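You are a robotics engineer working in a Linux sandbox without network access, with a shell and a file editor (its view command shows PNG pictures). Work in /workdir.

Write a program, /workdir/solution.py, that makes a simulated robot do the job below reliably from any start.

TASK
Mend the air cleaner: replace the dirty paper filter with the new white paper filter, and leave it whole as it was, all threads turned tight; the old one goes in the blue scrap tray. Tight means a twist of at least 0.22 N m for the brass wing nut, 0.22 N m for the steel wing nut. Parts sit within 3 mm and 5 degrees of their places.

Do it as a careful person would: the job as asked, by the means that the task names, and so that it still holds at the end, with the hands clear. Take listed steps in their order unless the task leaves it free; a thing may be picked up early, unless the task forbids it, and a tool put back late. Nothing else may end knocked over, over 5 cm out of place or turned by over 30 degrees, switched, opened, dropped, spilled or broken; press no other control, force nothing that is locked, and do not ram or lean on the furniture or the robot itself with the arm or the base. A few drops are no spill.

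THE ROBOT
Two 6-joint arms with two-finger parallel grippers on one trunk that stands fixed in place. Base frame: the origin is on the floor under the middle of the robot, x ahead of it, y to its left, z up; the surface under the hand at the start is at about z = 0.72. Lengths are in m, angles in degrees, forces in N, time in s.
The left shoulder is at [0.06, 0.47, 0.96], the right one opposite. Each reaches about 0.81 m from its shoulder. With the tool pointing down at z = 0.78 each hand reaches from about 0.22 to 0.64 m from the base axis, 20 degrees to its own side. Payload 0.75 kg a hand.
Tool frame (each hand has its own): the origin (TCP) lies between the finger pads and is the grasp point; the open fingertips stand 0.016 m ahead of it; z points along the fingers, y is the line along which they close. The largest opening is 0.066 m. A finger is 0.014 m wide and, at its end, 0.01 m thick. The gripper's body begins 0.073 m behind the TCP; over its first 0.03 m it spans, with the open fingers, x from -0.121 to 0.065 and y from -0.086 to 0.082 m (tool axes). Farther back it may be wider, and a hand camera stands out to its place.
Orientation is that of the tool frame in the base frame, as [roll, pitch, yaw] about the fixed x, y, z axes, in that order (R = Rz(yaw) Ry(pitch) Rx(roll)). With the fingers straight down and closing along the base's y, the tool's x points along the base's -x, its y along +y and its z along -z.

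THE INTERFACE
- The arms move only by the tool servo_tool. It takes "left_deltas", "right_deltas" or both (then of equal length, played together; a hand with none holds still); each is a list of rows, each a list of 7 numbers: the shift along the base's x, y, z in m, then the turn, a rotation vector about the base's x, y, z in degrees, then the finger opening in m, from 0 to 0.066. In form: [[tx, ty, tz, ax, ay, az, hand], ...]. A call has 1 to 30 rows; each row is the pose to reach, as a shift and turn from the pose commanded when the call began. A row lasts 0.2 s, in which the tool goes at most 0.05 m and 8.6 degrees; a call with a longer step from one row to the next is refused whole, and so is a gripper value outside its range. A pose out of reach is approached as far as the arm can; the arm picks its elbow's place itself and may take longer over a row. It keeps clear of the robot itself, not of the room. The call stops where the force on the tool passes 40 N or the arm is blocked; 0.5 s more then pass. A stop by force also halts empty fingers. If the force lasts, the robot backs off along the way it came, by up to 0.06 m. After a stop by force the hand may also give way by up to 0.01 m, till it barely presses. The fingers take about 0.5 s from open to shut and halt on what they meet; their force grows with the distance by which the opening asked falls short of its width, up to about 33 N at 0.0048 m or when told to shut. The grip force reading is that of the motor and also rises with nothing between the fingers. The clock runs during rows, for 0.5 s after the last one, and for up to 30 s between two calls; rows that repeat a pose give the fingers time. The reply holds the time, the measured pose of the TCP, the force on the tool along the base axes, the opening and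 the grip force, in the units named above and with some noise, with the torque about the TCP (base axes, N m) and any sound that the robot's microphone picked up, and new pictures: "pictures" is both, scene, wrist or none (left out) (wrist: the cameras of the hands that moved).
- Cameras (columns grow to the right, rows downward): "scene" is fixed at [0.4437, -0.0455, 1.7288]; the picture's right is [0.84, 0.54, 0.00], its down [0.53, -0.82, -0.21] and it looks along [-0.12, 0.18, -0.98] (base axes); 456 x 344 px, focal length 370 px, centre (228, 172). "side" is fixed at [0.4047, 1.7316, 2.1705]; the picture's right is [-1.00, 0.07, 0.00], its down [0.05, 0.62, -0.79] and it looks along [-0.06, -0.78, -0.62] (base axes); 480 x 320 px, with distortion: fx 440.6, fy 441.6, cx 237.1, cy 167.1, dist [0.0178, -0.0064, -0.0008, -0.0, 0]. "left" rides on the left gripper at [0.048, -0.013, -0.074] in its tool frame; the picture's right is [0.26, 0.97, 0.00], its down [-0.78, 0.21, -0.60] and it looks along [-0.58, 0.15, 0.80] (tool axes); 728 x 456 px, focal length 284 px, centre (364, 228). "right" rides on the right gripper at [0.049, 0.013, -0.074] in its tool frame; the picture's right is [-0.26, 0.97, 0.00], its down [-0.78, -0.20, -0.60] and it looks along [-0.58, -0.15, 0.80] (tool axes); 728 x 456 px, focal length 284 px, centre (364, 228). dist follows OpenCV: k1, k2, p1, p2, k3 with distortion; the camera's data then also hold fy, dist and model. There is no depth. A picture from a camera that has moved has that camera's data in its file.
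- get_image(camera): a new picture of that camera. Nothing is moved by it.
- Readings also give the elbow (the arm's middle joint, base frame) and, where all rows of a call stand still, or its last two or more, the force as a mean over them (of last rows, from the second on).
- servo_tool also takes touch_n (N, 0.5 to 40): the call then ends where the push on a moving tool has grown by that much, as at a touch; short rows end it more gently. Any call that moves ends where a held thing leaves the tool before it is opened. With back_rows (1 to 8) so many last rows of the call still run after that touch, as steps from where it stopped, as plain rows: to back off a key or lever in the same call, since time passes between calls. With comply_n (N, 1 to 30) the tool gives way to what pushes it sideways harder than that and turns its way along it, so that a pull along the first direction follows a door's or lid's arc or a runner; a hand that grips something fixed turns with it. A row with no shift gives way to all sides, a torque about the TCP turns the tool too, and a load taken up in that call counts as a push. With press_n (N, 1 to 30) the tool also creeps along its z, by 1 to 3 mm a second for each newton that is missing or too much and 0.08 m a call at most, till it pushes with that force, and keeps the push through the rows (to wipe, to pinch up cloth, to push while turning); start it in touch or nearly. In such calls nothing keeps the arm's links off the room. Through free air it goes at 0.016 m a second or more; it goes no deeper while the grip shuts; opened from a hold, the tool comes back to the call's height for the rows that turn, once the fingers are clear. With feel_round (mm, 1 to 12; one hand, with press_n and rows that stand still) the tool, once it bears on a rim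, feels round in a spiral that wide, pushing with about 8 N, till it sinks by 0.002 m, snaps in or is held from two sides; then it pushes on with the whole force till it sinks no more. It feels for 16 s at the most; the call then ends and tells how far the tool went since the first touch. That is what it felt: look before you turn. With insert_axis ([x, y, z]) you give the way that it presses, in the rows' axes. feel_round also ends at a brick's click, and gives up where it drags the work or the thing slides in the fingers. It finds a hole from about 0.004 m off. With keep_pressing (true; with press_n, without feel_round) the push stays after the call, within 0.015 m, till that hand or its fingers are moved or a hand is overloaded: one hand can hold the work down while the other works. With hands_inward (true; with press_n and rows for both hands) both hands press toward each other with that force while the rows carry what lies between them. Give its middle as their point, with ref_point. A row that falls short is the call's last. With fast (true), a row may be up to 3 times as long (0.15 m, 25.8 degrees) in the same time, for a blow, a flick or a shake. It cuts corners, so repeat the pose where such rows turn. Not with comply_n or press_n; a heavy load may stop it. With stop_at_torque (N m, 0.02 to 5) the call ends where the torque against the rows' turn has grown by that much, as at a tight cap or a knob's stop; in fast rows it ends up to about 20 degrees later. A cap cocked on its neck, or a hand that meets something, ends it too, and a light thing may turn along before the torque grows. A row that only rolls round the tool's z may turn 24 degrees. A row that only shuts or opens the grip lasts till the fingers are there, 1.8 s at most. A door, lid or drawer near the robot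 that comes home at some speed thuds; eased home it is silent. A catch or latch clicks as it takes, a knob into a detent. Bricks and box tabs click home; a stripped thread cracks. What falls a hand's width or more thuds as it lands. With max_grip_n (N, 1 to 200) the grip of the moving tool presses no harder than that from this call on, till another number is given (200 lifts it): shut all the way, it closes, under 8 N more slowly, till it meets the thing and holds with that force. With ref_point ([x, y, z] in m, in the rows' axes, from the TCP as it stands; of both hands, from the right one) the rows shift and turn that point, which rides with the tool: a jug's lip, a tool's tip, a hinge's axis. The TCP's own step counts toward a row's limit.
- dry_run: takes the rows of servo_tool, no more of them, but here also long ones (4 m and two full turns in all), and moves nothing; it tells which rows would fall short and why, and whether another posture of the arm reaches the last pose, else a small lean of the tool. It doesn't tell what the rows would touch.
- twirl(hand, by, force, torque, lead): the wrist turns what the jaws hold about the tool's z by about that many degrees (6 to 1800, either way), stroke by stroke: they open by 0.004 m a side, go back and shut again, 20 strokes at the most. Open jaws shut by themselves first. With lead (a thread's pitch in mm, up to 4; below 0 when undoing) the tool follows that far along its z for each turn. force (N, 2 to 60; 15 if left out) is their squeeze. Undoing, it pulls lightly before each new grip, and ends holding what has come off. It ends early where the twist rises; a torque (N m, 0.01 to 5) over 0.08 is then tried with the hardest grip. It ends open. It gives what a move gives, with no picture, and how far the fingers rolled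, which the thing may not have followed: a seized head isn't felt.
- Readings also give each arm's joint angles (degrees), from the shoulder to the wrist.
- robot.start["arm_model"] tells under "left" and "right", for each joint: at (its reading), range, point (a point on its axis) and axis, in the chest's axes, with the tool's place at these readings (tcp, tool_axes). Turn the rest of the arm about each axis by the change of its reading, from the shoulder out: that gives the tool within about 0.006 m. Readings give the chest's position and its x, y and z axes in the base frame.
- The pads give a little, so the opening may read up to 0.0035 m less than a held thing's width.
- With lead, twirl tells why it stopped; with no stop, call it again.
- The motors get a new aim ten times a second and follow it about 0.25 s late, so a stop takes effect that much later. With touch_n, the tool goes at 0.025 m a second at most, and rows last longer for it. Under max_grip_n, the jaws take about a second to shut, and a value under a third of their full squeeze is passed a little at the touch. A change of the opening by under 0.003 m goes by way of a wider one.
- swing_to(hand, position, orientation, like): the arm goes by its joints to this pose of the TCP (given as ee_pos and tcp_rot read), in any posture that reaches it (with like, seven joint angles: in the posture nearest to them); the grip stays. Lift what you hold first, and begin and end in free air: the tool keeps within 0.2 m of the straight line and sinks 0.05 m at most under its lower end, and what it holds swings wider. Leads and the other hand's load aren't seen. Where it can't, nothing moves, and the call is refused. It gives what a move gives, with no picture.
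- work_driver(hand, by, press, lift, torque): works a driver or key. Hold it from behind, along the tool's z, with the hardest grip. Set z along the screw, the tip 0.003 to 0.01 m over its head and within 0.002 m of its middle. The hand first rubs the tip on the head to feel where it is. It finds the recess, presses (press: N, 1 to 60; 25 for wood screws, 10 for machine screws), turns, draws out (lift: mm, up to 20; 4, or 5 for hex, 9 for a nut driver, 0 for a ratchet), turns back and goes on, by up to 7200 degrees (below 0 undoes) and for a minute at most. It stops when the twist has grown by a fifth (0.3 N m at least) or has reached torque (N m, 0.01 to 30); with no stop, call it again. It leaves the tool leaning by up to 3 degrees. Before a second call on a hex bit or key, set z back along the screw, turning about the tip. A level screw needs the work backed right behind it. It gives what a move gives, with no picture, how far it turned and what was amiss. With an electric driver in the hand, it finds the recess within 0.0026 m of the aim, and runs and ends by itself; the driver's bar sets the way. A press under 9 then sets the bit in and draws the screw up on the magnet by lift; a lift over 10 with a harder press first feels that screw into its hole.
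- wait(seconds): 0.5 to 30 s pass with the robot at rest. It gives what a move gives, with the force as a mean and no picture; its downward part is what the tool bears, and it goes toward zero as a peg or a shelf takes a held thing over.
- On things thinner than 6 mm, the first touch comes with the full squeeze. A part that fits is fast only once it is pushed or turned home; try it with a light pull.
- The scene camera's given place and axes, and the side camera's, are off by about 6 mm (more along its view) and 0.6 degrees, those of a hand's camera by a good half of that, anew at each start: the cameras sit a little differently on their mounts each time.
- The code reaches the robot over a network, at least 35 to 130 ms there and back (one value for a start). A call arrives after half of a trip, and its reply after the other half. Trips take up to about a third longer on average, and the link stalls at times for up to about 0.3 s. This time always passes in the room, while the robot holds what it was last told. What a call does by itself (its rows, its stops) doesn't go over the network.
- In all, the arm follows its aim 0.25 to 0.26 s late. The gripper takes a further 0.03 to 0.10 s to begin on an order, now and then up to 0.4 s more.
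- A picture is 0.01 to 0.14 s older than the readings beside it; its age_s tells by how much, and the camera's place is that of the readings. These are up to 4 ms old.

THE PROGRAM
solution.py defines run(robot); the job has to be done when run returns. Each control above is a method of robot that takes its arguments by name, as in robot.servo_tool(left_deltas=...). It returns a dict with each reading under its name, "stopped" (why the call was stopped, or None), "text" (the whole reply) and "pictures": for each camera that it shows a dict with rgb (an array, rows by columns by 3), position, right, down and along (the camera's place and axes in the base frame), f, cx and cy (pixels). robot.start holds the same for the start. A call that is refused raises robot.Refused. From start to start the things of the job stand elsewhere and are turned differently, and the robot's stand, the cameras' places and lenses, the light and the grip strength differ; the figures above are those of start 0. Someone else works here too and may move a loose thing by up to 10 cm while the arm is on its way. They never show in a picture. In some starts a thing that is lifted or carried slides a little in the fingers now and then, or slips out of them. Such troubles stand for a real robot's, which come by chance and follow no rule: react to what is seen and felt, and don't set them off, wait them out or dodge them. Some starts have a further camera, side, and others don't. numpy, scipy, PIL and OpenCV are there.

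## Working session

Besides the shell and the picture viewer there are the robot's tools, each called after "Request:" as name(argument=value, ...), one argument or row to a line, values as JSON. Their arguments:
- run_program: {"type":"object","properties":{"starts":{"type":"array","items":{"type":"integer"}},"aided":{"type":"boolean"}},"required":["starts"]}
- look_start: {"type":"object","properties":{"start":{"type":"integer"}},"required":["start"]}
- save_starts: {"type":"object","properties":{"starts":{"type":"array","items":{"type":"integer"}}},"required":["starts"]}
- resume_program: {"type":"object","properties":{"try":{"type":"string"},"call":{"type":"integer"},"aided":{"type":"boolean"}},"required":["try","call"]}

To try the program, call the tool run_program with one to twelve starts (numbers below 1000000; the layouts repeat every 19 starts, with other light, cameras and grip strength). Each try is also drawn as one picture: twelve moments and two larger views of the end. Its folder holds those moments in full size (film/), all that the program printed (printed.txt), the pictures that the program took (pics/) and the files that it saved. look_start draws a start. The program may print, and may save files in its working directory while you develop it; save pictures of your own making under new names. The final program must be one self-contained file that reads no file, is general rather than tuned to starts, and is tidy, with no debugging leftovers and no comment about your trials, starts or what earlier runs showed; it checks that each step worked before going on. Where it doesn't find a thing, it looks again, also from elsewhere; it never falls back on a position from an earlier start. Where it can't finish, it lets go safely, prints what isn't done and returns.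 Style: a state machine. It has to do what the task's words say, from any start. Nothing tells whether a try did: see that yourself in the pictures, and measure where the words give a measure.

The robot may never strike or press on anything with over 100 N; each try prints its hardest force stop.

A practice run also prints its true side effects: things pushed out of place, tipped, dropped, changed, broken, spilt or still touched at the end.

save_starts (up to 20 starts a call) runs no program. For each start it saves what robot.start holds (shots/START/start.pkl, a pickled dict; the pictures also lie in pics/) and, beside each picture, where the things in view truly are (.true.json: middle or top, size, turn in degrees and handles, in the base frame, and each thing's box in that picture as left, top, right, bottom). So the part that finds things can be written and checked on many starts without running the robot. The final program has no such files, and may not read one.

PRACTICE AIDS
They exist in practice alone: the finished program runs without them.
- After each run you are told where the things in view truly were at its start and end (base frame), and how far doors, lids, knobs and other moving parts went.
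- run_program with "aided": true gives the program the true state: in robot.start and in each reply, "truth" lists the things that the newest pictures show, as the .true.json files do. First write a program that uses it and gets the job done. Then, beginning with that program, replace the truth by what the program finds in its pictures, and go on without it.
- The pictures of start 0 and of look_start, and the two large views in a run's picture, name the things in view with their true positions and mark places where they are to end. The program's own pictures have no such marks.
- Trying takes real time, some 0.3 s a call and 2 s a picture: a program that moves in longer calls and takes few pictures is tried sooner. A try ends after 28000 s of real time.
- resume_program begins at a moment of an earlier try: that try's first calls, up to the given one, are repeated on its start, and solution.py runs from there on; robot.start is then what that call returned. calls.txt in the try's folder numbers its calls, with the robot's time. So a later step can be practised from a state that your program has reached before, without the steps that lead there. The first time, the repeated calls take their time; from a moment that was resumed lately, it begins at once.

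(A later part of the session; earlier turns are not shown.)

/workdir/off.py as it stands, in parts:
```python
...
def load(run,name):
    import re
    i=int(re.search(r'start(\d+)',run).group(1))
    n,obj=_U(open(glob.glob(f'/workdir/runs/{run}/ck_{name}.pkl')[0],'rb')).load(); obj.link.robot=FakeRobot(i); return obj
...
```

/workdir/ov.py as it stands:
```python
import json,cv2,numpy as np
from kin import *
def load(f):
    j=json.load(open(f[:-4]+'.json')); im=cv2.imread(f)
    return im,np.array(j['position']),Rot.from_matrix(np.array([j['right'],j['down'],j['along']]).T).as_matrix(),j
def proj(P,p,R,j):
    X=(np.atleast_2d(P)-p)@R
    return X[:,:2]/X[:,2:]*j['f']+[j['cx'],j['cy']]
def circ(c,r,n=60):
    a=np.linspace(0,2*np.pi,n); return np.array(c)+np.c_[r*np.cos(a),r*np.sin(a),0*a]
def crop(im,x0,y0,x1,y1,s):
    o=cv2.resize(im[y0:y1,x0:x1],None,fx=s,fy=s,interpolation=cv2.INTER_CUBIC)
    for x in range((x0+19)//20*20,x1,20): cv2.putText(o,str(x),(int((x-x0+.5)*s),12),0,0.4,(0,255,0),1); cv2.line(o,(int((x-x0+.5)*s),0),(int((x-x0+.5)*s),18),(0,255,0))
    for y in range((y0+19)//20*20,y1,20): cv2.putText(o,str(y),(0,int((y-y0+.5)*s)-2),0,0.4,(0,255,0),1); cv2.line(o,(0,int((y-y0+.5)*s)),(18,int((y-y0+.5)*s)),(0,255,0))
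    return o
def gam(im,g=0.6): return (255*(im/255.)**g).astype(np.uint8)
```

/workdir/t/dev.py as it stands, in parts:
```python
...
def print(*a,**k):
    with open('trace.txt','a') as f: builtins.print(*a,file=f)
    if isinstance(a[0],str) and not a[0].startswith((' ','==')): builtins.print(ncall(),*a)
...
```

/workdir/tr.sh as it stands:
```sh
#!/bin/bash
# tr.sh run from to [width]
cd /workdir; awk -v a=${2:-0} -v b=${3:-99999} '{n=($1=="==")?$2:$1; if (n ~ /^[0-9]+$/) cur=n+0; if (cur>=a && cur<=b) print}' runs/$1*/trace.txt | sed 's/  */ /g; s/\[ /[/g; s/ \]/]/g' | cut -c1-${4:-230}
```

Request:
run_program(
  starts=[0,6,5],
  aided=true,
)

```text
start 0: the program ran to its end; ended at 431 s after 216 calls; force stops 0; side effects: ac inner nut is still touched; picture: runs/027_start0/film.png
truly, at the start (base frame, m): white paper filter middle [0.397, 0.321, 0.75], turned -51.0 degrees; air cleaner cover middle [0.405, 0.05, 0.837], turned -90.0 degrees; steel wing nut middle [0.405, 0.05, 0.897], turned -90.0 degrees; scrap top [0.4, -0.15, 0.724], turned -90.0 degrees; air cleaner base middle [0.405, 0.05, 0.81], turned -90.0 degrees; blue scrap tray middle [0.4, -0.15, 0.735], turned -90.0 degrees
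truly, at the end (base frame, m): white paper filter middle [0.397, 0.321, 0.75], turned -51.0 degrees; yellow foam sleeve middle [0.554, 0.265, 0.742], turned -106.0 degrees; brass wing nut middle [0.405, 0.05, 0.87], turned 108.0 degrees; air cleaner cover middle [0.415, 0.203, 0.771], turned -72.0 degrees; steel wing nut middle [0.522, 0.142, 0.729], turned -171.0 degrees; dirty paper filter middle [0.405, 0.05, 0.816], turned -90.0 degrees; scrap top [0.4, -0.15, 0.724], turned -90.0 degrees; air cleaner base middle [0.405, 0.05, 0.81], turned -90.0 degrees; blue scrap tray middle [0.4, -0.15, 0.735], turned -90.0 degrees; microfibre cloth middle [0.44, -0.471, 0.723]; torch middle [0.645, -0.28, 0.742], turned -90.0 degrees
216 LIFT_OFF: the brass wing nut does not come off
216 not done: dirty filter, new filter, brass wing nut, foam sleeve, cover, steel wing nut

start 6: the program ran to its end; ended at 63 s after 27 calls; force stops 0; side effects: ac cover is still touched; picture: runs/027_start6/film.png
truly, at the start (base frame, m): white paper filter middle [0.361, 0.213, 0.75], turned -24.0 degrees; air cleaner cover middle [0.405, -0.05, 0.837], turned -90.0 degrees; steel wing nut middle [0.405, -0.05, 0.897], turned -90.0 degrees; scrap top [0.4, -0.25, 0.724], turned -90.0 degrees; air cleaner base middle [0.405, -0.05, 0.81], turned -90.0 degrees; blue scrap tray middle [0.4, -0.25, 0.735], turned -90.0 degrees
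truly, at the end (base frame, m): white paper filter middle [0.361, 0.213, 0.75], turned -24.0 degrees; air cleaner cover middle [0.405, -0.05, 0.837], turned -90.0 degrees; steel wing nut middle [0.405, -0.05, 0.897], turned -90.0 degrees; scrap top [0.4, -0.25, 0.724], turned -90.0 degrees; air cleaner base middle [0.405, -0.05, 0.81], turned -90.0 degrees; blue scrap tray middle [0.4, -0.25, 0.735], turned -90.0 degrees; torch middle [0.645, -0.38, 0.742], turned -90.0 degrees
27 UNSCREW: the fingers did not close on the steel wing nut as they should
27 not done: dirty filter, new filter, brass wing nut, foam sleeve, cover, steel wing nut

start 5: the program ran to its end; ended at 516 s after 275 calls; force stops 0; side effects: ac base is still touched; picture: runs/027_start5/film.png
truly, at the start (base frame, m): white paper filter middle [0.347, 0.319, 0.75], turned 40.0 degrees; air cleaner cover middle [0.355, 0.15, 0.837], turned -90.0 degrees; steel wing nut middle [0.355, 0.15, 0.897], turned -90.0 degrees; scrap top [0.35, -0.05, 0.724], turned -90.0 degrees; blue scrap tray middle [0.35, -0.05, 0.735], turned -90.0 degrees; air cleaner base middle [0.355, 0.15, 0.81], turned -90.0 degrees
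truly, at the end (base frame, m): white paper filter middle [0.347, 0.319, 0.75], turned 40.0 degrees; yellow foam sleeve middle [0.492, 0.04, 0.742], turned -117.0 degrees; air cleaner cover middle [0.481, 0.278, 0.771], turned -68.0 degrees; steel wing nut middle [0.494, 0.145, 0.729], turned 139.0 degrees; dirty paper filter middle [0.356, 0.15, 0.816], turned -83.0 degrees; scrap top [0.35, -0.05, 0.724], turned -90.0 degrees; air cleaner base middle [0.356, 0.15, 0.81], turned -90.0 degrees; blue scrap tray middle [0.35, -0.05, 0.735], turned -90.0 degrees; microfibre cloth middle [0.391, -0.371, 0.723]; torch middle [0.595, -0.18, 0.742], turned -90.0 degrees
275 LIFT_OFF: the left arm stopped: stopped in row 2 (left hand): the held thing left the tool; the commanded pose is now the measured one
275 not done: dirty filter, new filter, brass wing nut, foam sleeve, cover, steel wing nut
```

```bash
cd /workdir; ./tr.sh 027_start0
```

```text
== 0 SURVEY sim 0 real 0
 5 inspect ok site [414.8 41.6 719.6] y-92.7 sag [-0.9 -1.8 0.] cover[-0.1 -0.2 66.] steel[-0.1 -0.1 168.1] [0.77, 0.48, 0.51, 0.42, 0.43, 0.39, 1.0, 0.72, 0.87, 0.91, 0.86, 0.92]
 T steel@[0 0] z168 t0 y-90.0 | cover@[0 0] z66 t0 | white [397 321] z0 t0 | base [0.405, 0.05] y-90.0
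 10 inspect ok site [401. 49.6 719.] y-92.2 sag [-1.5 -0.1 0.] cover[0.1 -0.4 65.9] steel[-0.1 -0.1 168.3] [1.0, 0.82, 0.86, 0.89, 0.81, 0.9]
 T steel@[0 0] z168 t0 y-90.0 | cover@[0 0] z66 t0 | white [397 321] z0 t0 | base [0.405, 0.05] y-90.0
== 12 CHOOSE sim 35 real 58
 plan left lean 0 heading -51 spot [0.52 0.145 0.72] 10
== 12 UNSCREW steel wing nut sim 35 real 58
 14 inspect ok site [405.5 48.8 719.4] y-92.2 sag [-1.7 -0. 0.] cover[-0.4 -1. 66.5] steel[-0.2 -0. 168.7] [0.85, 0.97, 0.89, 1.0, 0.86, 0.74]
 T steel@[0 0] z168 t0 y-90.0 | cover@[0 0] z66 t0 | white [397 321] z0 t0 | base [0.405, 0.05] y-90.0
 16 inspect ok site [405.6 49. 718.8] y-92.3 sag [-1.8 -0. 0.] cover[-0.6 -1.1 66.6] steel[-0.3 0.1 168.9] [0.88, 0.97, 0.86, 0.74]
 T steel@[0 0] z168 t0 y-90.0 | cover@[0 0] z66 t0 | white [397 321] z0 t0 | base [0.405, 0.05] y-90.0
 18 inspect ok site [405.5 49. 718.4] y-92.4 sag [-1.7 -0. 0.] cover[-0.6 -1.1 66.5] steel[-0.2 0. 168.8] [0.9, 0.98, 0.91, 0.73]
 T steel@[0 0] z168 t0 y-90.0 | cover@[0 0] z66 t0 | white [397 321] z0 t0 | base [0.405, 0.05] y-90.0
 18 trim 0 rounds left [0. 0.4 0.5]
 20 slide True off [0.5 -0.2 0.5] F [2.8, -2.0, 4.8]
 20 trim 0 rounds left [0.5 0.3 0.4]
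 22 grip (0, 200.0) w 0.0138 f 32.8
 24 turn False roll -89.5 tw -0.09 w 0.0138 at [0.8 0.8 187.9] F [-2.1, 4.0, 0.7]
 26 turn False roll -89.3 tw -0.03 w 0.0138 at [0.3 0.9 186.6] F [2.2, -2.0, 2.1]
 28 turn False roll -89.2 tw -0.05 w 0.0138 at [0.2 0.4 187.6] F [0.1, 0.6, 1.1]
 30 turn False roll -89.2 tw -0.05 w 0.0138 at [0.8 0.6 188.4] F [8.1, -10.5, 6.7]
 32 turn False roll -89.4 tw -0.03 w 0.0138 at [-0.4 0.2 188.] F [-2.9, 3.8, -0.4]
 34 turn False roll -89.3 tw -0.06 w 0.0138 at [1. 1.1 188.3] F [5.0, -5.5, 1.3]
 36 turn False roll -89.6 tw -0.10 w 0.0138 at [0.3 0.6 190.7] F [3.7, -4.6, 2.1]
 38 turn False roll -89.5 tw -0.04 w 0.0138 at [0.3 0.9 191.3] F [6.1, -6.4, 3.6]
 40 turn False roll -89.4 tw -0.04 w 0.0138 at [0.2 0.2 192.3] F [9.0, -10.2, 7.6]
 42 turn False roll -89.1 tw -0.03 w 0.0134 at [0.2 0.4 193.9] F [-5.1, 7.1, -0.1]
 44 turn False roll -89.1 tw -0.01 w 0.0136 at [0.8 0.6 193.9] F [5.6, -7.6, 6.3]
 46 turn False roll -89.2 tw -0.01 w 0.0136 at [0.1 0.2 192.7] F [9.3, -10.6, 8.9]
 48 turn False roll -89.5 tw -0.02 w 0.0136 at [0.6 0.3 193.1] F [-0.8, 0.3, 0.4]
 50 turn False roll -89.3 tw 0.01 w 0.0136 at [0.4 0.2 193.4] F [-0.5, 0.4, -1.3]
 52 turn False roll -89.4 tw 0.01 w 0.0136 at [1. 0.5 193.4] F [0.3, 1.4, 1.1]
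 54 turn False roll -89.3 tw -0.01 w 0.0136 at [0.5 0.3 193.5] F [1.8, -1.7, 0.5]
 56 turn False roll -89.4 tw 0.03 w 0.0136 at [0.8 0.4 194.7] F [1.2, -1.7, 0.9]
 58 turn False roll 0.8 tw 0.03 w 0.0136 at [0.6 0.4 194.8] F [-5.4, 7.1, 0.3]
== 58 LIFT_OFF steel wing nut sim 169 real 334
 59 inspect ok site [406.8 48.6 718.1] y-92.3 sag [-1.7 -0.4 0.] cover[-0.6 -1. 67.] HELD [-0.1 -0.3 174.7] tilt [-0.2 -0.6] hold [-0.8 -0.1 20.4] [0.71, 0.88, 1.0, 0.89]
 T steel@[0 0] z174 t0 y127.0 | cover@[1 -1] z66 t0 | white [397 321] z0 t0 | base [0.405, 0.05] y-90.0
 62 slide True off [0.7 -0. -0.7] F [-3.6, 5.3, -5.0] h 192.3
 63 hold [-1.3 0.2 21.2] ax [0.3 -0.4] w 0.0136 [0.78] T steel@[2 0] z192 t1 y127.0 | base [0.405, 0.05] y-90.0
== 63 SET_DOWN steel wing nut sim 173 real 348
 65 hold [-1.4 0.2 21.4] ax [0.2 -0.2] w 0.0136 [0.86] T steel [519 145] z55 t1 y-171.0 | base [0.405, 0.05] y-90.0
 72 slide False off [3.2 -2.5 18.3] F [-16.4, 11.0, 10.5] h 0.2
 74 grip (0.046,) w 0.0457 f 0.1
 76 bench (array([523.9, 141.4, 717.4]), 6) [0.87] T steel [522 142] z0 t0 y-171.0 | base [0.405, 0.05] y-90.0
== 76 CHOOSE steel wing nut sim 189 real 377
 plan left lean 20 heading 104 spot [0.415 0.205 0.72] 118
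== 76 GRASP cover sim 189 real 377
 79 inspect ok site [405.4 49.7 718.8] y-92.3 sag [-2. -0.1 0.] cover[-1.1 -1.6 63.] [0.86, 0.93, 0.65]
 T steel [522 142] z0 t0 y-171.0 | cover@[1 -1] z66 t0 | white [397 321] z0 t0 | base [0.405, 0.05] y-90.0
 81 inspect ok site [404.7 50.1 718.2] y-92.5 sag [-2. 0. 0.] cover[-0.7 -1.3 63.1] [0.72, 0.95, 0.63]
 T steel [522 142] z0 t0 y-171.0 | cover@[1 -1] z66 t0 | white [397 321] z0 t0 | base [0.405, 0.05] y-90.0
 83 inspect ok site [404.7 50.2 717.9] y-92.5 sag [-2. -0. 0.] cover[-0.7 -1. 63.1] [0.71, 0.96, 0.65]
 T steel [522 142] z0 t0 y-171.0 | cover@[1 -1] z66 t0 | white [397 321] z0 t0 | base [0.405, 0.05] y-90.0
 83 trim 0 rounds left [0.3 0.4 0.6]
 86 slide True off [0. -0.7 1.6] F [1.3, -0.8, 6.9]
 86 trim 0 rounds left [1.4 0.5 0.3]
 88 grip (0, 200.0) w 0.0395 f 32.8
== 89 LIFT_OFF cover sim 210 real 416
 90 inspect ok site [404.8 49.9 719.6] y-92.6 sag [-2. -0.3 0.] dirty[0. 0. 66.] brass[0. 0. 126.] foam [0. 0. 70.] HELD [1.7 -0.1 64.3] tilt [-0.4 0.1] hold [-35.1 0.4 100.8] [0.87, 1.0, 0.98, 0, 0, 0]
 T steel [522 142] z0 t0 y-171.0 | brass@[0 0] z126 t0 y-90.0 | cover@[0 -1] z66 t0 | white [397 321] z0 t0 | base [0.405, 0.05] y-90.0
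 109 slide True off [-1.5 -0.7 -1.9] F [-0.2, -0.6, -6.3] h 191.1
 110 hold [-29.1 -3.3 101.] ax [16.9 1.6] w 0.0395 [0.66] T cover@[-2 0] z193 t1 | base [0.405, 0.05] y-90.0
== 110 SET_DOWN cover sim 231 real 456
 112 hold [-28.8 -3.4 102.1] ax [16.6 1.8] w 0.0388 [0.71] T cover [412 207] z51 t4 | base [0.405, 0.05] y-90.0
 118 slide False off [1.4 -2.7 22.3] F [-0.4, 0.7, 12.7] h 2.7
 120 grip (0.066,) w 0.0658 f 0.0
 122 bench (array([416.9, 200.7, 721.8]), 0) [0.68, 0.25, 0.16, 0.12] T cover [415 203] z0 t0 | base [0.405, 0.05] y-90.0
== 122 CHOOSE cover sim 245 real 484
 plan left lean 20 heading 104 spot [0.55 0.265 0.72] 87
== 122 GRASP foam sleeve sim 245 real 484
 124 inspect ok site [404.7 49.8 717.9] y-92.5 sag [-2. 0.1 0.] dirty[0.1 0. 65.] brass[-0. -0. 126.8] foam [1.1 1.3 70.7] [0.96, 0.96, 0.97, 0.82, 0.93]
 T steel [522 142] z0 t0 y-171.0 | brass@[0 0] z126 t0 y-90.0 | cover [415 203] z0 t0 | foam@[1 -1] z70 t0 | dirty@[0 0] z66 t0 | white [397 321] z0 t0 | base [0.405, 0.05] y-90.0
 126 inspect ok site [404.5 50.3 717.6] y-92.7 sag [-2. 0.1 0.] dirty[0.1 0.1 65.2] brass[0.1 0.3 126.9] foam [1.2 1.3 70.1] [0.91, 0.94, 0.91, 0.88, 0.89]
 T steel [522 142] z0 t0 y-171.0 | brass@[0 0] z126 t0 y-90.0 | cover [415 203] z0 t0 | foam@[1 -1] z70 t0 | dirty@[0 0] z66 t0 | white [397 321] z0 t0 | base [0.405, 0.05] y-90.0
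 128 inspect ok site [404.3 50.3 717.5] y-92.7 sag [-1.9 0. 0.] dirty[0.1 0.1 65.4] brass[0.1 0.4 127.2] foam [1.2 1.4 70.] [0.89, 0.93, 0.91, 0.75, 0.92]
 T steel [522 142] z0 t0 y-171.0 | brass@[0 0] z126 t0 y-90.0 | cover [415 203] z0 t0 | foam@[1 -1] z70 t0 | dirty@[0 0] z66 t0 | white [397 321] z0 t0 | base [0.405, 0.05] y-90.0
 128 trim 0 rounds left [0.1 0.2 0.1]
 131 slide True off [1. 0.2 0.1] F [2.4, -1.2, 3.7]
 134 trim 3 rounds left [0.8 0.2 0.5]
 136 grip (0, 14) w 0.0555 f 12.6
== 137 LIFT_OFF foam sleeve sim 269 real 523
 138 inspect ok site [404.1 50.2 717.6] y-92.8 sag [-1.9 -0. 0.] dirty[0. 0. 65.4] brass[0.1 0.1 126.1] HELD [1.8 1.4 69.8] tilt [-0.3 -0.1] hold [-12. 0.2 41.5] [0.89, 0.89, 0.9, 0.89, 0.82]
 T steel [522 142] z0 t0 y-171.0 | brass@[0 0] z126 t0 y-90.0 | cover [415 203] z0 t0 | foam@[2 -2] z70 t0 | dirty@[0 0] z66 t0 | white [397 321] z0 t0 | base [0.405, 0.05] y-90.0
 140 inspect ok site [404.1 50.3 717.2] y-92.8 sag [-1.9 -0. 0.] dirty[-0.1 -0.1 65.3] brass[0.1 0.2 126.5] HELD [-1.2 -1.4 73.3] tilt [0.1 0.3] hold [-11.9 0.2 41.5] [0.98, 0.87, 0.94, 0.96, 0.76]
 T steel [522 142] z0 t0 y-171.0 | brass@[0 0] z126 t0 y-90.0 | cover [415 203] z0 t0 | foam@[-1 1] z74 t0 | dirty@[0 0] z66 t0 | white [397 321] z0 t0 | base [0.405, 0.05] y-90.0
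 140 trim 0 rounds left [6.9 0. 0.1]
 141 dip F [8.4, -8.9, -3.0] h 87.5 at [1. 0.5 131.5]
 156 slide True off [-1.2 -0.1 -2.] F [-0.4, -1.5, -5.5] h 191.0
 157 hold [-11.8 0.1 41.] ax [19.3 -0.3] w 0.0555 [0.92] T foam@[-2 0] z191 t0 | base [0.405, 0.05] y-90.0
== 157 SET_DOWN foam sleeve sim 290 real 560
 159 hold [-11.6 0.3 41.1] ax [18.9 -0.6] w 0.0555 [0.83] T foam [552 266] z56 t1 | base [0.405, 0.05] y-90.0
 166 slide False off [2.2 0.4 18.5] F [-13.0, 5.4, 10.6] h 1.3
 168 grip (0.066,) w 0.0658 f 0.1
 170 bench (array([552.9, 265. , 717.8]), 0) [0.9] T foam [554 265] z0 t0 | base [0.405, 0.05] y-90.0
== 170 CHOOSE foam sleeve sim 306 real 586
 plan left lean 0 heading -51 spot [0.31 -0.05 0.72] -124
== 170 UNSCREW brass wing nut sim 306 real 586
 173 inspect ok site [405.7 48.6 718.9] y-92.3 sag [-1.8 -0.1 0.] dirty[0.2 0.1 65.] brass[-0.1 0. 126.2] [0.92, 0.97, 0.88, 0.81]
 T steel [522 142] z0 t0 y-171.0 | brass@[0 0] z126 t0 y-90.0 | cover [415 203] z0 t0 | dirty@[0 0] z66 t0 | white [397 321] z0 t0 | base [0.405, 0.05] y-90.0
 175 inspect ok site [406. 48.9 718.4] y-92.5 sag [-1.7 -0.2 0.] dirty[0.3 0.1 65.1] brass[-0.3 -0.1 126.4] [0.92, 0.96, 0.91, 0.8]
 T steel [522 142] z0 t0 y-171.0 | brass@[0 0] z126 t0 y-90.0 | cover [415 203] z0 t0 | dirty@[0 0] z66 t0 | white [397 321] z0 t0 | base [0.405, 0.05] y-90.0
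 177 inspect ok site [405.9 49.1 718.3] y-92.5 sag [-1.8 -0.2 0.] dirty[0.2 0.1 65.3] brass[-0.4 -0.1 126.5] [0.87, 0.93, 0.82, 0.78]
 T steel [522 142] z0 t0 y-171.0 | brass@[0 0] z126 t0 y-90.0 | cover [415 203] z0 t0 | dirty@[0 0] z66 t0 | white [397 321] z0 t0 | base [0.405, 0.05] y-90.0
 178 trim 1 rounds left [3. 0. 0.]
 179 slide True off [0.2 -0.2 -0.2] F [1.1, -1.8, 4.1]
 179 trim 0 rounds left [0.2 0. 0.4]
 181 grip (0, 200.0) w 0.0157 f 32.9
 183 turn False roll -89.4 tw -0.06 w 0.0146 at [0.3 0.9 144.] F [0.2, 0.2, -0.1]
 185 turn False roll -89.1 tw -0.08 w 0.0149 at [-0.1 0.9 143.7] F [-9.8, 13.2, -1.1]
 187 turn False roll -89.1 tw -0.04 w 0.0149 at [-0.1 0.5 144.9] F [5.6, -7.4, 3.6]
 189 turn False roll -89.1 tw -0.05 w 0.0149 at [-0.2 0.7 145.1] F [0.7, -2.1, -0.9]
 191 turn False roll -89.2 tw -0.03 w 0.0149 at [-0.4 0.2 146.2] F [-3.2, 5.0, 0.3]
 193 turn False roll -89.3 tw -0.01 w 0.0149 at [-0.3 0.7 145.4] F [-5.1, 6.6, -0.8]
 195 turn False roll -89.2 tw -0.10 w 0.0149 at [-0.4 0.6 147.5] F [-2.7, 2.7, 0.9]
 197 turn False roll -89.1 tw -0.05 w 0.0149 at [-0.6 0.6 146.9] F [-4.8, 5.9, -2.1]
 199 turn False roll -89.0 tw -0.05 w 0.0149 at [-0.2 0.7 147.7] F [-6.5, 7.4, -2.3]
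 201 turn False roll -89.1 tw -0.06 w 0.0149 at [-0.5 0.6 150.1] F [-3.5, 3.1, -0.1]
 203 turn False roll -89.3 tw -0.07 w 0.0149 at [-0.1 0.7 151.1] F [-1.2, 0.0, -0.2]
 205 turn False roll -89.2 tw -0.06 w 0.0149 at [-0.4 0.7 151.9] F [-4.6, 5.3, 0.0]
 207 turn False roll -89.3 tw -0.02 w 0.0149 at [-0.5 0.1 152.3] F [-3.5, 4.2, 0.9]
 209 turn False roll -89.4 tw -0.02 w 0.0149 at [-0.7 0.4 151.6] F [2.3, -2.8, 0.4]
 211 turn False roll -89.3 tw 0.00 w 0.0148 at [-0.2 0.3 151.4] F [-2.1, 3.5, 0.6]
 213 turn False roll 0.4 tw 0.00 w 0.0148 at [-0.1 0.6 152.1] F [-5.0, 6.6, 0.4]
== 213 LIFT_OFF brass wing nut sim 428 real 806
 214 inspect ok site [406.2 49. 718.4] y-92.6 sag [-1.7 -0.2 0.] dirty[0. 0.3 65.4] HELD [-0. 0.6 133.3] tilt [0.3 0.] hold [-1.1 0.2 18.7] [0.88, 0.89, 0.94, 0.7]
 T steel [522 142] z0 t0 y-171.0 | brass@[0 0] z134 t1 y108.0 | cover [415 203] z0 t0 | foam [554 265] z0 t0 | dirty@[0 0] z66 t0 | white [397 321] z0 t0 | base [0.405, 0.05] y-90.0
 216 slide False off [0. 0.2 -52.8] F [0.3, 0.0, -5.9] h 140.2
LIFT_OFF: the brass wing nut does not come off
== 216 LEAVE brass wing nut sim 431 real 815
not done: dirty filter, new filter, brass wing nut, foam sleeve, cover, steel wing nut
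```

```bash
cd /workdir; ./tr.sh 027_start6 12; ./tr.sh 027_start5 58 | grep -v ' turn ' | sed 's/| white.*//' | cut -c1-210
```

```text
== 12 CHOOSE sim 34 real 56
 plan right lean 0 heading 51 spot [0.535 -0.14 0.72] -10
== 12 UNSCREW steel wing nut sim 34 real 56
 15 inspect ok site [407.6 -54.2 722.2] y-89.9 sag [0.2 -1.3 0.] cover[0.1 0. 66.1] steel[-0.2 0.1 167.8] [0.98, 0.99, 0.9, 0.88, 0.91, 0.91]
 T steel@[0 0] z168 t0 y-90.0 | cover@[0 0] z66 t0 | white [361 213] z0 t0 | base [0.405, -0.05] y-90.0
 17 inspect ok site [407.3 -53.9 721.5] y-91.0 sag [0.2 -1.4 0.] cover[0.1 0.1 66.2] steel[-0.2 0.1 167.8] [0.94, 0.99, 0.94, 0.9]
 T steel@[0 0] z168 t0 y-90.0 | cover@[0 0] z66 t0 | white [361 213] z0 t0 | base [0.405, -0.05] y-90.0
 19 inspect ok site [407.2 -53.8 721.] y-91.1 sag [0.2 -1.4 0.] cover[0.1 0. 66.2] steel[-0.2 0.1 167.7] [0.94, 0.93, 0.95, 0.91]
 T steel@[0 0] z168 t0 y-90.0 | cover@[0 0] z66 t0 | white [361 213] z0 t0 | base [0.405, -0.05] y-90.0
 19 trim 0 rounds left [0. 0.9 0.]
 21 slide True off [0.4 0.4 -3.2] F [0.5, 2.8, 4.1]
 25 trim 4 rounds left [1. 0.5 0.5]
 27 grip (0, 200.0) w 0.0372 f 32.9
UNSCREW: the fingers did not close on the steel wing nut as they should
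== 27 LEAVE steel wing nut sim 63 real 106
not done: dirty filter, new filter, brass wing nut, foam sleeve, cover, steel wing nut
== 67 LIFT_OFF steel wing nut sim 177 real 359
 68 inspect ok site [356.6 145.9 718.2] y-93.2 sag [-2. 0.9 0.] cover[0.4 0.9 66.6] HELD [-0.1 -0.3 175.1] tilt [-0.3 0.] hold [-0.7 -0.1 19.1] [0.96, 0.88, 1.0, 0.93]
 T steel@[0 -1] z174 t1 y111.0 | cover@[1 -1] z66 t0 
 71 slide True off [1.1 -1.2 -0.1] F [1.3, -0.1, -6.2] h 192.9
 72 hold [-0.6 -0.2 18.5] ax [-0.1 0.2] w 0.0128 [0.92] T steel@[2 -2] z192 t0 y110.0 | base [0.356, 0.15] y-90.0
== 72 SET_DOWN steel wing nut sim 182 real 373
 74 hold [-0.7 -0.2 18.8] ax [-0.2 0.3] w 0.0128 [0.9] T steel [491 150] z53 t0 y138.0 | base [0.356, 0.15] y-90.0
 81 slide False off [3.2 -1.6 19.7] F [-12.5, 9.2, 13.4] h 1.5
 83 grip (0.046,) w 0.0457 f 0.0
 85 bench (array([495.2, 141.9, 718.2]), -44) [0.95] T steel [494 145] z0 t0 y139.0 | base [0.356, 0.15] y-90.0
== 85 CHOOSE steel wing nut sim 198 real 404
 plan left lean 20 heading 107 spot [0.475 0.28 0.72] 130
== 85 GRASP cover sim 198 real 404
 88 inspect ok site [354.8 147.7 719.3] y-92.6 sag [-2.9 1. 0.] cover[0.5 1.1 66.7] [0.88, 0.97, 0.87]
 T steel [494 145] z0 t0 y139.0 | cover@[1 -1] z66 t0 
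 90 inspect ok site [354.1 147.7 718.5] y-92.8 sag [-2.8 1. 0.] cover[0.3 1.1 66.5] [0.95, 0.98, 0.93]
 T steel [494 145] z0 t0 y139.0 | cover@[1 -1] z66 t0 
 92 inspect ok site [354.3 147.7 718.6] y-92.9 sag [-2.8 1.1 0.] cover[0.2 1.2 66.4] [0.91, 0.98, 0.88]
 T steel [494 145] z0 t0 y139.0 | cover@[1 -1] z66 t0 
 92 trim 0 rounds left [0.3 0.6 0.7]
 95 slide True off [0.2 0.2 0.4] F [0.6, -1.3, 4.0]
 95 trim 0 rounds left [0.4 0.3 0.1]
 97 grip (0, 200.0) w 0.0392 f 33.1
== 98 LIFT_OFF cover sim 221 real 443
 99 inspect ok site [354.4 147.8 719.2] y-92.9 sag [-2.8 0.9 0.] dirty[0. 0. 66.] brass[0. 0. 126.] foam [0. 0. 70.] HELD [2.4 3.4 66.7] tilt [-1.7 -1.9] hold [-31.8 -1.3 102.5] [0.62, 1.0, 1.0, 0, 0, 0]
 T steel [494 145] z0 t0 y139.0 | cover@[1 0] z66 t0 
 118 slide True off [-1. -2. 2.1] F [0.7, -1.5, -6.1] h 195.1
 119 hold [-34.3 0.1 102.6] ax [19.3 -0.1] w 0.0392 [0.96] T cover@[-2 -1] z193 t2 | base [0.356, 0.15] y-90.0
== 119 SET_DOWN cover sim 241 real 485
 121 hold [-34.5 0. 102.8] ax [19.4 -0.1] w 0.0392 [0.88] T cover [478 282] z54 t0 | base [0.356, 0.15] y-90.0
 128 slide False off [3.4 -2.8 19.6] F [-1.2, -0.5, 15.0] h 0.5
 130 grip (0.066,) w 0.0659 f 0.1
 132 bench (array([478.4, 276.3, 720.6]), 0) [0.9] T cover [481 278] z0 t0 | base [0.356, 0.15] y-90.0
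== 132 CHOOSE cover sim 257 real 515
 plan left lean 20 heading 107 spot [0.49 0.04 0.72] 80
== 132 GRASP foam sleeve sim 257 real 515
 134 inspect ok site [354.6 147.3 718.9] y-92.8 sag [-2.8 1.1 0.] dirty[0. 0. 64.8] brass[0.1 0.1 125.9] foam [-0.6 -0.6 69.2] [0.96, 0.98, 1.0, 0.8, 0.63]
 T steel [494 145] z0 t0 y139.0 | brass@[0 0] z126 t0 y-90.0 | cover [481 278] z0 t0 | foam@[2 -2] z70 t0 | dirty@[0 0] z66 t0 
 136 inspect ok site [354.2 147.8 718.6] y-93.0 sag [-2.7 1. 0.] dirty[0. 0. 65.3] brass[0.1 0.3 126.7] foam [-0.6 -0.6 69.2] [0.97, 0.97, 0.95, 0.94, 0.43]
 T steel [494 145] z0 t0 y139.0 | brass@[0 0] z126 t0 y-90.0 | cover [481 278] z0 t0 | foam@[2 -2] z70 t0 | dirty@[0 0] z66 t0 
 138 inspect ok site [354.1 147.8 718.4] y-93.1 sag [-2.7 1. 0.] dirty[0. -0. 65.4] brass[0.1 0.2 126.6] foam [-0.3 -0. 68.] [0.92, 0.94, 0.95, 0.85, 0.48]
 T steel [494 145] z0 t0 y139.0 | brass@[0 0] z126 t0 y-90.0 | cover [481 278] z0 t0 | foam@[2 -2] z70 t0 | dirty@[0 0] z66 t0 
 138 trim 0 rounds left [0. 0.2 0.1]
 142 slide True off [-0.4 0.5 -0.2] F [1.2, -1.0, 4.7]
 144 trim 2 rounds left [0.8 0.4 0.1]
 146 grip (0, 14) w 0.0562 f 12.3
== 147 LIFT_OFF foam sleeve sim 285 real 556
 148 inspect ok site [353.8 148.2 718.7] y-93.1 sag [-2.7 1. 0.] dirty[0. 0. 65.5] brass[0.1 0.2 126.2] HELD [1.9 1.4 69.9] tilt [-0.2 -0.] hold [-9.6 -0. 40.1] [0.97, 0.93, 0.98, 1.0, 0.77]
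 T steel [494 145] z0 t0 y139.0 | brass@[0 0] z126 t0 y-90.0 | cover [481 278] z0 t0 | foam@[1 -2] z70 t0 | dirty@[0 0] z66 t0 
 150 inspect ok site [353.8 148.1 718.7] y-93.2 sag [-2.7 0.9 0.] dirty[-0. -0.1 65.4] brass[0.1 0.1 126.2] HELD [0.1 -1. 76.1] tilt [0. 0.7] hold [-9.7 0.3 40.2] [0.99, 0.96, 0.98, 1.0, 0.85]
 T steel [494 145] z0 t0 y139.0 | brass@[0 0] z126 t0 y-90.0 | cover [481 278] z0 t0 | foam@[-1 0] z76 t0 | dirty@[0 0] z66 t0 
 152 trim 2 rounds left [3.4 0.2 0.2]
 153 dip F [3.5, -4.3, -6.3] h 88.9 at [1.1 1.1 132.9]
 168 slide True off [0.6 -0. 1.6] F [-0.1, -0.6, -6.6] h 194.6
 169 hold [-9.7 0.1 39.5] ax [20.1 -0.2] w 0.0562 [0.97] T foam@[0 0] z195 t1 | base [0.356, 0.15] y-90.0
== 169 SET_DOWN foam sleeve sim 307 real 599
 171 hold [-9.7 0.1 39.5] ax [20.1 -0.3] w 0.0562 [0.99] T foam [492 44] z53 t0 | base [0.356, 0.15] y-90.0
 177 slide False off [-0.1 -0. 16.4] F [-12.7, 11.6, 8.5] h -2.3
 179 grip (0.066,) w 0.0658 f 0.1
 181 bench (array([490.6, 38.7, 716.6]), 0) [0.96] T foam [492 40] z0 t0 | base [0.356, 0.15] y-90.0
== 181 CHOOSE foam sleeve sim 322 real 621
 plan left lean 0 heading -48 spot [0.43 0.4 0.72] 94
== 181 UNSCREW brass wing nut sim 322 real 621
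 184 inspect ok site [355.7 145.7 719.] y-92.9 sag [-2. 1. 0.] dirty[0.3 0.2 65.1] brass[-0. -0. 125.8] [0.97, 0.98, 0.95, 0.88]
 T steel [494 145] z0 t0 y139.0 | brass@[0 0] z126 t0 y-90.0 | cover [481 278] z0 t0 | foam [492 40] z0 t0 | dirty@[0 0] z66 t0 
 186 inspect ok site [355.8 146. 718.4] y-93.1 sag [-2. 1.1 0.] dirty[0.3 0.1 65.4] brass[-0.1 -0. 125.8] [0.91, 0.97, 0.86, 0.82]
 T steel [494 145] z0 t0 y139.0 | brass@[0 0] z126 t0 y-90.0 | cover [481 278] z0 t0 | foam [492 40] z0 t0 | dirty@[0 0] z66 t0 
 188 inspect ok site [355.9 145.9 718.2] y-93.3 sag [-1.9 1. 0.] dirty[0.3 0.1 65.5] brass[-0.2 -0. 126.1] [0.88, 0.95, 0.85, 0.87]
 T steel [494 145] z0 t0 y139.0 | brass@[0 0] z126 t0 y-90.0 | cover [481 278] z0 t0 | dirty@[0 0] z66 t0 
 188 trim 0 rounds left [0. 0.6 0.5]
 190 slide True off [0.7 0.1 -0.] F [1.3, -1.2, 3.8]
 196 trim 6 rounds left [0.4 0.2 0.1]
 198 grip (0, 200.0) w 0.0155 f 33.0
== 230 LIFT_OFF brass wing nut sim 453 real 866
 231 inspect ok site [356.3 145.8 718.5] y-93.3 sag [-2. 1.1 0.] dirty[0.7 0.7 65.6] HELD [0.2 -0.2 133.9] tilt [-0.3 0.1] hold [0.1 -0.1 19.2] [0.85, 0.92, 0.98, 0.83]
 T steel [494 145] z0 t0 y139.0 | brass@[0 -1] z133 t1 y111.0 | cover [481 278] z0 t0 | foam [492 40] z0 t0 | dirty@[1 -1] z66 t0 
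 240 slide True off [-1.4 -1.3 1.6] F [0.1, 0.0, -6.5] h 194.6
 241 hold [-0.3 -0. 19.7] ax [-0.4 0.3] w 0.0146 [0.84] T brass@[-1 -2] z194 t1 y110.0 | base [0.356, 0.15] y-90.0
== 241 SET_DOWN brass wing nut sim 464 real 891
 244 hold [-0. -0.1 19.3] ax [-0.4 0.3] w 0.0146 [0.86] T brass [432 399] z55 t1 y-104.0 | base [0.356, 0.15] y-90.0
 251 slide False off [2.9 -1. 19.4] F [-12.8, 1.9, 19.7] h 1.0
 253 grip (0.046,) w 0.0458 f 0.1
 255 bench (array([433.3, 399.4, 719.]), 72) [0.92] T brass [433 400] z0 t0 y-104.0 | base [0.356, 0.15] y-90.0
== 255 CHOOSE brass wing nut sim 486 real 931
 plan left lean 20 heading 107 spot [0.351 -0.0514 0.724] 139
== 255 GRASP dirty filter sim 486 real 931
 257 inspect ok site [354.8 147.8 718.8] y-92.6 sag [-2.8 1.1 0.] dirty[0.5 0.5 63.1] [0.95, 0.96, 1.0]
 T steel [494 145] z0 t0 y139.0 | cover [481 278] z0 t0 | foam [492 40] z0 t0 | dirty@[1 -1] z66 t0 
 259 inspect ok site [354.3 147.9 718.6] y-92.9 sag [-2.8 1. 0.] dirty[0.5 0.4 64.5] [0.96, 0.99, 0.94]
 T steel [494 145] z0 t0 y139.0 | cover [481 278] z0 t0 | dirty@[1 -1] z66 t0 
 261 inspect ok site [354.3 147.7 718.6] y-93.0 sag [-2.7 1. 0.] dirty[0.5 0.4 65.2] [0.96, 0.98, 0.94]
 T steel [494 145] z0 t0 y139.0 | cover [481 278] z0 t0 | dirty@[1 -1] z66 t0 
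 261 trim 0 rounds left [0. 0.2 0.]
 264 slide True off [0.5 0.4 0.5] F [0.2, -0.8, 4.8]
 265 trim 1 rounds left [0.4 0.5 0.5]
 267 grip (0, 16) w 0.044 f 16.5
== 268 LIFT_OFF dirty filter sim 509 real 970
 269 inspect ok site [354.4 148.1 718.4] y-93.1 sag [-2.7 1. 0.] HELD [0.3 0.7 65.6] tilt [-0.2 0.1] hold [-19.2 0.1 58.] [0.89, 0.97, 0.98]
 T steel [494 145] z0 t0 y139.0 | cover [481 278] z0 t0 | dirty@[1 -1] z66 t0 
 275 slide TROUBLE off [0.4 -1.1 -86.2] F [-2.1, 4.2, 0.2] h 106.8
LIFT_OFF: the left arm stopped: stopped in row 2 (left hand): the held thing left the tool; the commanded pose is now the measured one
== 275 LEAVE dirty filter sim 516 real 985
not done: dirty filter, new filter, brass wing nut, foam sleeve, cover, steel wing nut
```

```bash
cd /workdir; cat > lg.py <<'EOF'
import pickle,sys,glob,numpy as np
np.set_printoptions(precision=4,suppress=True,linewidth=200)
run=sys.argv[1]; a,b=int(sys.argv[2]),int(sys.argv[3])
d=glob.glob(f'/workdir/runs/{run}*')[0]
L=pickle.load(open(d+'/log.pkl','rb')); off=int(sys.argv[4]) if len(sys.argv)>4 else 0
side='left'
for i,(n,k,o) in enumerate(L,1+off):
    side='right' if 'right_deltas' in k or k.get('hand')=='right' or k.get('camera')=='right' else 'left' if 'left_deltas' in k or k.get('hand')=='left' or k.get('camera')=='left' else side
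    if a<=i<=b:
        if o is None: print(i,n,'REFUSED'); continue
        rows=k.get(side+'_deltas'); 
        ex=' | '.join(l for l in o['text'].split('\n') if not l.startswith(('left_','right_','time_s','chest','left joints','right joints','truth')))
        print(i,n[:5],side[0],(len(rows),(np.array(rows[-1])*[1e3,1e3,1e3,1,1,1,1e3]).round(1).tolist()) if rows else '',(np.array(o[side+'_ee_pos'])*1000).round(1).tolist(),'F',o[side+'_contact_force'],'M',o[side+'_moment'][2],'w',o[side+'_width'],o[side+'_gripper_force'],'t',o['time_s'],ex[:140] if n!='get_image' else '')
EOF
python3 lg.py 027_start6 18 27; python3 lg.py 027_start0 211 216;  python3 lg.py 027_start5 266 275; ls runs/027_start6/pics | tail -4; cat show.py
```

```text
18 servo r (2, [0.5, 0.6, -18.5, 0.1, -0.2, 0.6, 46.0]) [406.6, -53.0, 916.0] F [10.3, 13.6, 0.4] M -0.01 w 0.0464 0.1 t 50.6 
211 servo l (9, [0.0, 0.0, 0.0, -8.6, 0.5, 179.8, 0.0]) [405.7, 49.4, 869.7] F [-2.1, 3.5, 0.6] M 0.0 w 0.0148 32.5 t 423.0 
212 servo l (13, [0.1, -0.1, -0.1, 8.6, -0.5, -179.8, 0.0]) [405.9, 49.4, 869.8] F [8.4, -10.8, 6.1] M -0.01 w 0.0148 32.8 t 426.8 
213 servo l (5, [0.0, 0.0, 0.0, -4.3, 0.3, 89.9, 0.0]) [405.8, 49.7, 870.4] F [-5.0, 6.6, 0.4] M 0.0 w 0.0148 32.9 t 428.4 
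266 servo l (1, [3.4, -2.5, 9.6, -0.9, -1.3, -0.4, 66.0]) [354.6, 150.1, 844.9] F [0.8, -1.6, -0.5] M -0.07 w 0.0657 0.1 t 506.1 
267 servo l (2, [0.0, 0.0, 0.0, 0.0, 0.0, 0.0, 0.0]) [354.6, 150.0, 845.1] F [1.6, -1.9, 0.4] M -0.06 w 0.044 16.5 t 507.9 
268 servo l (1, [0.1, -0.2, 0.2, -0.1, -0.0, -0.1, 0.0]) [354.6, 150.0, 845.1] F [1.6, -2.1, 0.2] M -0.06 w 0.044 16.0 t 508.8 
022_right.json
022_right.png
025_right.json
025_right.png
import sys,glob
from mont import *
from ov import gam
run=sys.argv[1]; pat=sys.argv[2]; cols=int(sys.argv[3]); 
box=list(map(int,sys.argv[4].split(','))) if len(sys.argv)>4 else [0,0,728,456]
sc=float(sys.argv[5]) if len(sys.argv)>5 else 1
sl=sys.argv[6] if len(sys.argv)>6 else '1:'
d=glob.glob(f'runs/{run}*')[0]
fs=sorted(glob.glob(f'{d}/pics/*{pat}.png'))
fs=eval(f'fs[{sl}]') if ':' in sl else [fs[int(i)] for i in sl.split(',')]
ims=[cv2.resize(gam(cv2.imread(f),0.75)[box[1]:box[3],box[0]:box[2]],None,fx=sc,fy=sc,interpolation=cv2.INTER_CUBIC if sc>1 else cv2.INTER_AREA) for f in fs]
cv2.imwrite('tmp/a.png',mont(ims,cols,[f.split('/')[-1][:-4] for f in fs]))Traceback (most recent call last):
  File "/workdir/lg.py", line 13, in <module>
    print(i,n[:5],side[0],(len(rows),(np.array(rows[-1])*[1e3,1e3,1e3,1,1,1,1e3]).round(1).tolist()) if rows else '',(np.array(o[side+'_ee_pos'])*1000).round(1).tolist(),'F',o[side+'_contact_force'],'M',o[side+'_moment'][2],'w',o[side+'_width'],o[side+'_gripper_force'],'t',o['time_s'],ex[:140] if n!='get_image' else '')
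                                                                                                                               ~^^^^^^^^^^^^^^^^
KeyError: 'right_ee_pos'
Traceback (most recent call last):
  File "/workdir/lg.py", line 13, in <module>
    print(i,n[:5],side[0],(len(rows),(np.array(rows[-1])*[1e3,1e3,1e3,1,1,1,1e3]).round(1).tolist()) if rows else '',(np.array(o[side+'_ee_pos'])*1000).round(1).tolist(),'F',o[side+'_contact_force'],'M',o[side+'_moment'][2],'w',o[side+'_width'],o[side+'_gripper_force'],'t',o['time_s'],ex[:140] if n!='get_image' else '')
                                                                                                                               ~^^^^^^^^^^^^^^^^
KeyError: 'left_ee_pos'
Traceback (most recent call last):
  File "/workdir/lg.py", line 13, in <module>
    print(i,n[:5],side[0],(len(rows),(np.array(rows[-1])*[1e3,1e3,1e3,1,1,1,1e3]).round(1).tolist()) if rows else '',(np.array(o[side+'_ee_pos'])*1000).round(1).tolist(),'F',o[side+'_contact_force'],'M',o[side+'_moment'][2],'w',o[side+'_width'],o[side+'_gripper_force'],'t',o['time_s'],ex[:140] if n!='get_image' else '')
                                                                                                                               ~^^^^^^^^^^^^^^^^
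KeyError: 'left_ee_pos'
```

View /workdir/runs/027_start6/film.png

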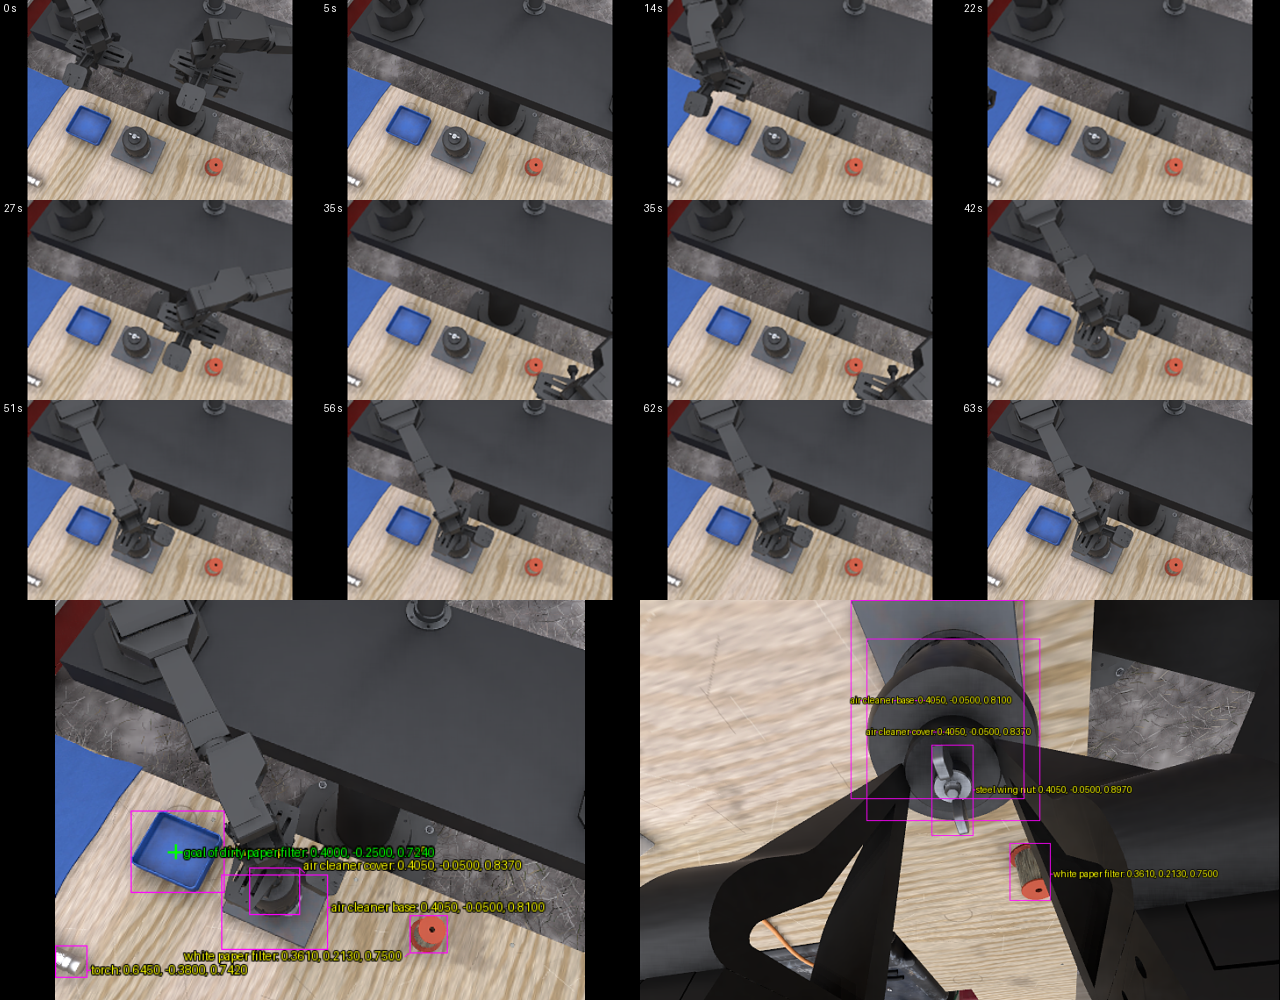

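```bash
cd /workdir; sed -i "s/        if o is None: print(i,n,'REFUSED'); continue/        if o is None: print(i,n,'REFUSED'); continue\n        if n=='get_image': print(i,'pic',k['camera']); continue/" lg.py; python3 lg.py 027_start6 18 27; python3 lg.py 027_start0 213 216;  python3 lg.py 027_start5 268 275
```

```text
18 servo r (2, [0.5, 0.6, -18.5, 0.1, -0.2, 0.6, 46.0]) [406.6, -53.0, 916.0] F [10.3, 13.6, 0.4] M -0.01 w 0.0464 0.1 t 50.6 
19 pic right
20 servo r (2, [-1.0, -0.8, -29.3, -1.9, 1.6, 0.2, 46.0]) [406.6, -53.4, 906.7] F [-7.3, -8.8, -0.2] M 0.01 w 0.0464 0.0 t 56.2 
21 servo r (2, [0.3, -0.3, -4.4, 0.0, 0.0, -0.0, 46.0]) [407.7, -53.2, 904.0] F [0.5, 2.8, 4.1] M -0.06 w 0.0464 0.1 t 57.1 
22 servo r (2, [-2.1, -2.5, 19.1, 0.5, -0.4, -0.0, 46.0]) [405.0, -57.2, 903.9] F [1.0, 1.0, -3.1] M 0.0 w 0.0464 0.1 t 58.1 
23 servo r (2, [2.3, 2.7, 1.9, 0.9, -0.8, 0.0, 46.0]) [406.2, -55.3, 902.4] F [3.5, 4.2, -3.4] M -0.02 w 0.0464 0.1 t 59.1 
24 servo r (2, [1.5, 1.8, 4.1, 0.8, -0.7, 0.0, 46.0]) [407.9, -53.6, 905.9] F [12.9, 16.7, 0.9] M -0.02 w 0.0464 0.0 t 60.1 
25 servo r (2, [0.0, 0.0, 1.1, 0.1, -0.1, -0.0, 46.0]) [407.9, -53.7, 906.2] F [12.9, 15.7, 0.2] M -0.04 w 0.0464 0.0 t 61.0 
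26 servo r (1, [-0.1, 0.1, -11.9, -0.8, 0.7, -0.2, 46.0]) [407.5, -55.0, 902.6] F [-2.7, -2.8, -2.0] M -0.01 w 0.0464 0.1 t 61.8 
27 servo r (2, [0.0, 0.0, 0.0, 0.0, 0.0, 0.0, 0.0]) [407.5, -55.4, 902.7] F [3.0, 3.7, -0.4] M 0.04 w 0.0372 32.9 t 63.0 
213 servo l (5, [0.0, 0.0, 0.0, -4.3, 0.3, 89.9, 0.0]) [405.8, 49.7, 870.4] F [-5.0, 6.6, 0.4] M 0.0 w 0.0148 32.9 t 428.4 
214 pic left
215 servo l (2, [1.7, -0.5, 18.7, -1.1, -0.8, -0.4, 0.0]) [405.5, 49.4, 872.2] F [2.1, -3.8, -5.7] M -0.02 w 0.0148 32.9 t 430.4 
216 servo l (2, [-0.2, 0.3, 6.6, 0.0, -0.0, 0.0, 0.0]) [405.2, 50.0, 877.3] F [0.3, 0.0, -5.9] M -0.01 w 0.0148 33.1 t 431.4 
268 servo l (1, [0.1, -0.2, 0.2, -0.1, -0.0, -0.1, 0.0]) [354.6, 150.0, 845.1] F [1.6, -2.1, 0.2] M -0.06 w 0.044 16.0 t 508.8 
269 pic left
270 servo l (2, [1.6, -3.4, 17.1, -0.7, -1.1, -0.2, 0.0]) [353.9, 149.4, 853.7] F [0.0, 0.4, -8.1] M 0.02 w 0.044 15.5 t 511.1 
271 servo l (2, [-0.3, 0.3, 6.7, 0.0, -0.0, 0.0, 0.0]) [353.8, 149.4, 860.3] F [0.6, 0.3, -7.7] M 0.0 w 0.044 15.9 t 512.2 
272 servo l (2, [-0.3, 0.3, 6.7, 0.0, -0.0, 0.0, 0.0]) [353.5, 148.9, 866.7] F [-0.5, -0.3, -7.4] M 0.05 w 0.044 15.9 t 513.2 
273 servo l (2, [-0.3, 0.3, 6.7, 0.0, -0.0, 0.0, 0.0]) [353.3, 148.9, 872.9] F [0.4, -1.5, -7.4] M 0.05 w 0.044 15.6 t 514.2 
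274 servo l (2, [-0.3, 0.3, 6.7, 0.0, -0.0, 0.0, 0.0]) [353.5, 148.4, 880.1] F [0.1, 1.0, -7.8] M 0.04 w 0.0391 0.0 t 515.3 
275 servo l (2, [-0.3, 0.3, 6.7, 0.0, -0.0, 0.0, 0.0]) [354.2, 149.1, 886.3] F [-2.1, 4.2, 0.2] M 0.03 w 0.0129 0.1 t 516.4 stopped in row 2 (left hand): the held thing left the tool; the commanded pose is now the measured one
```

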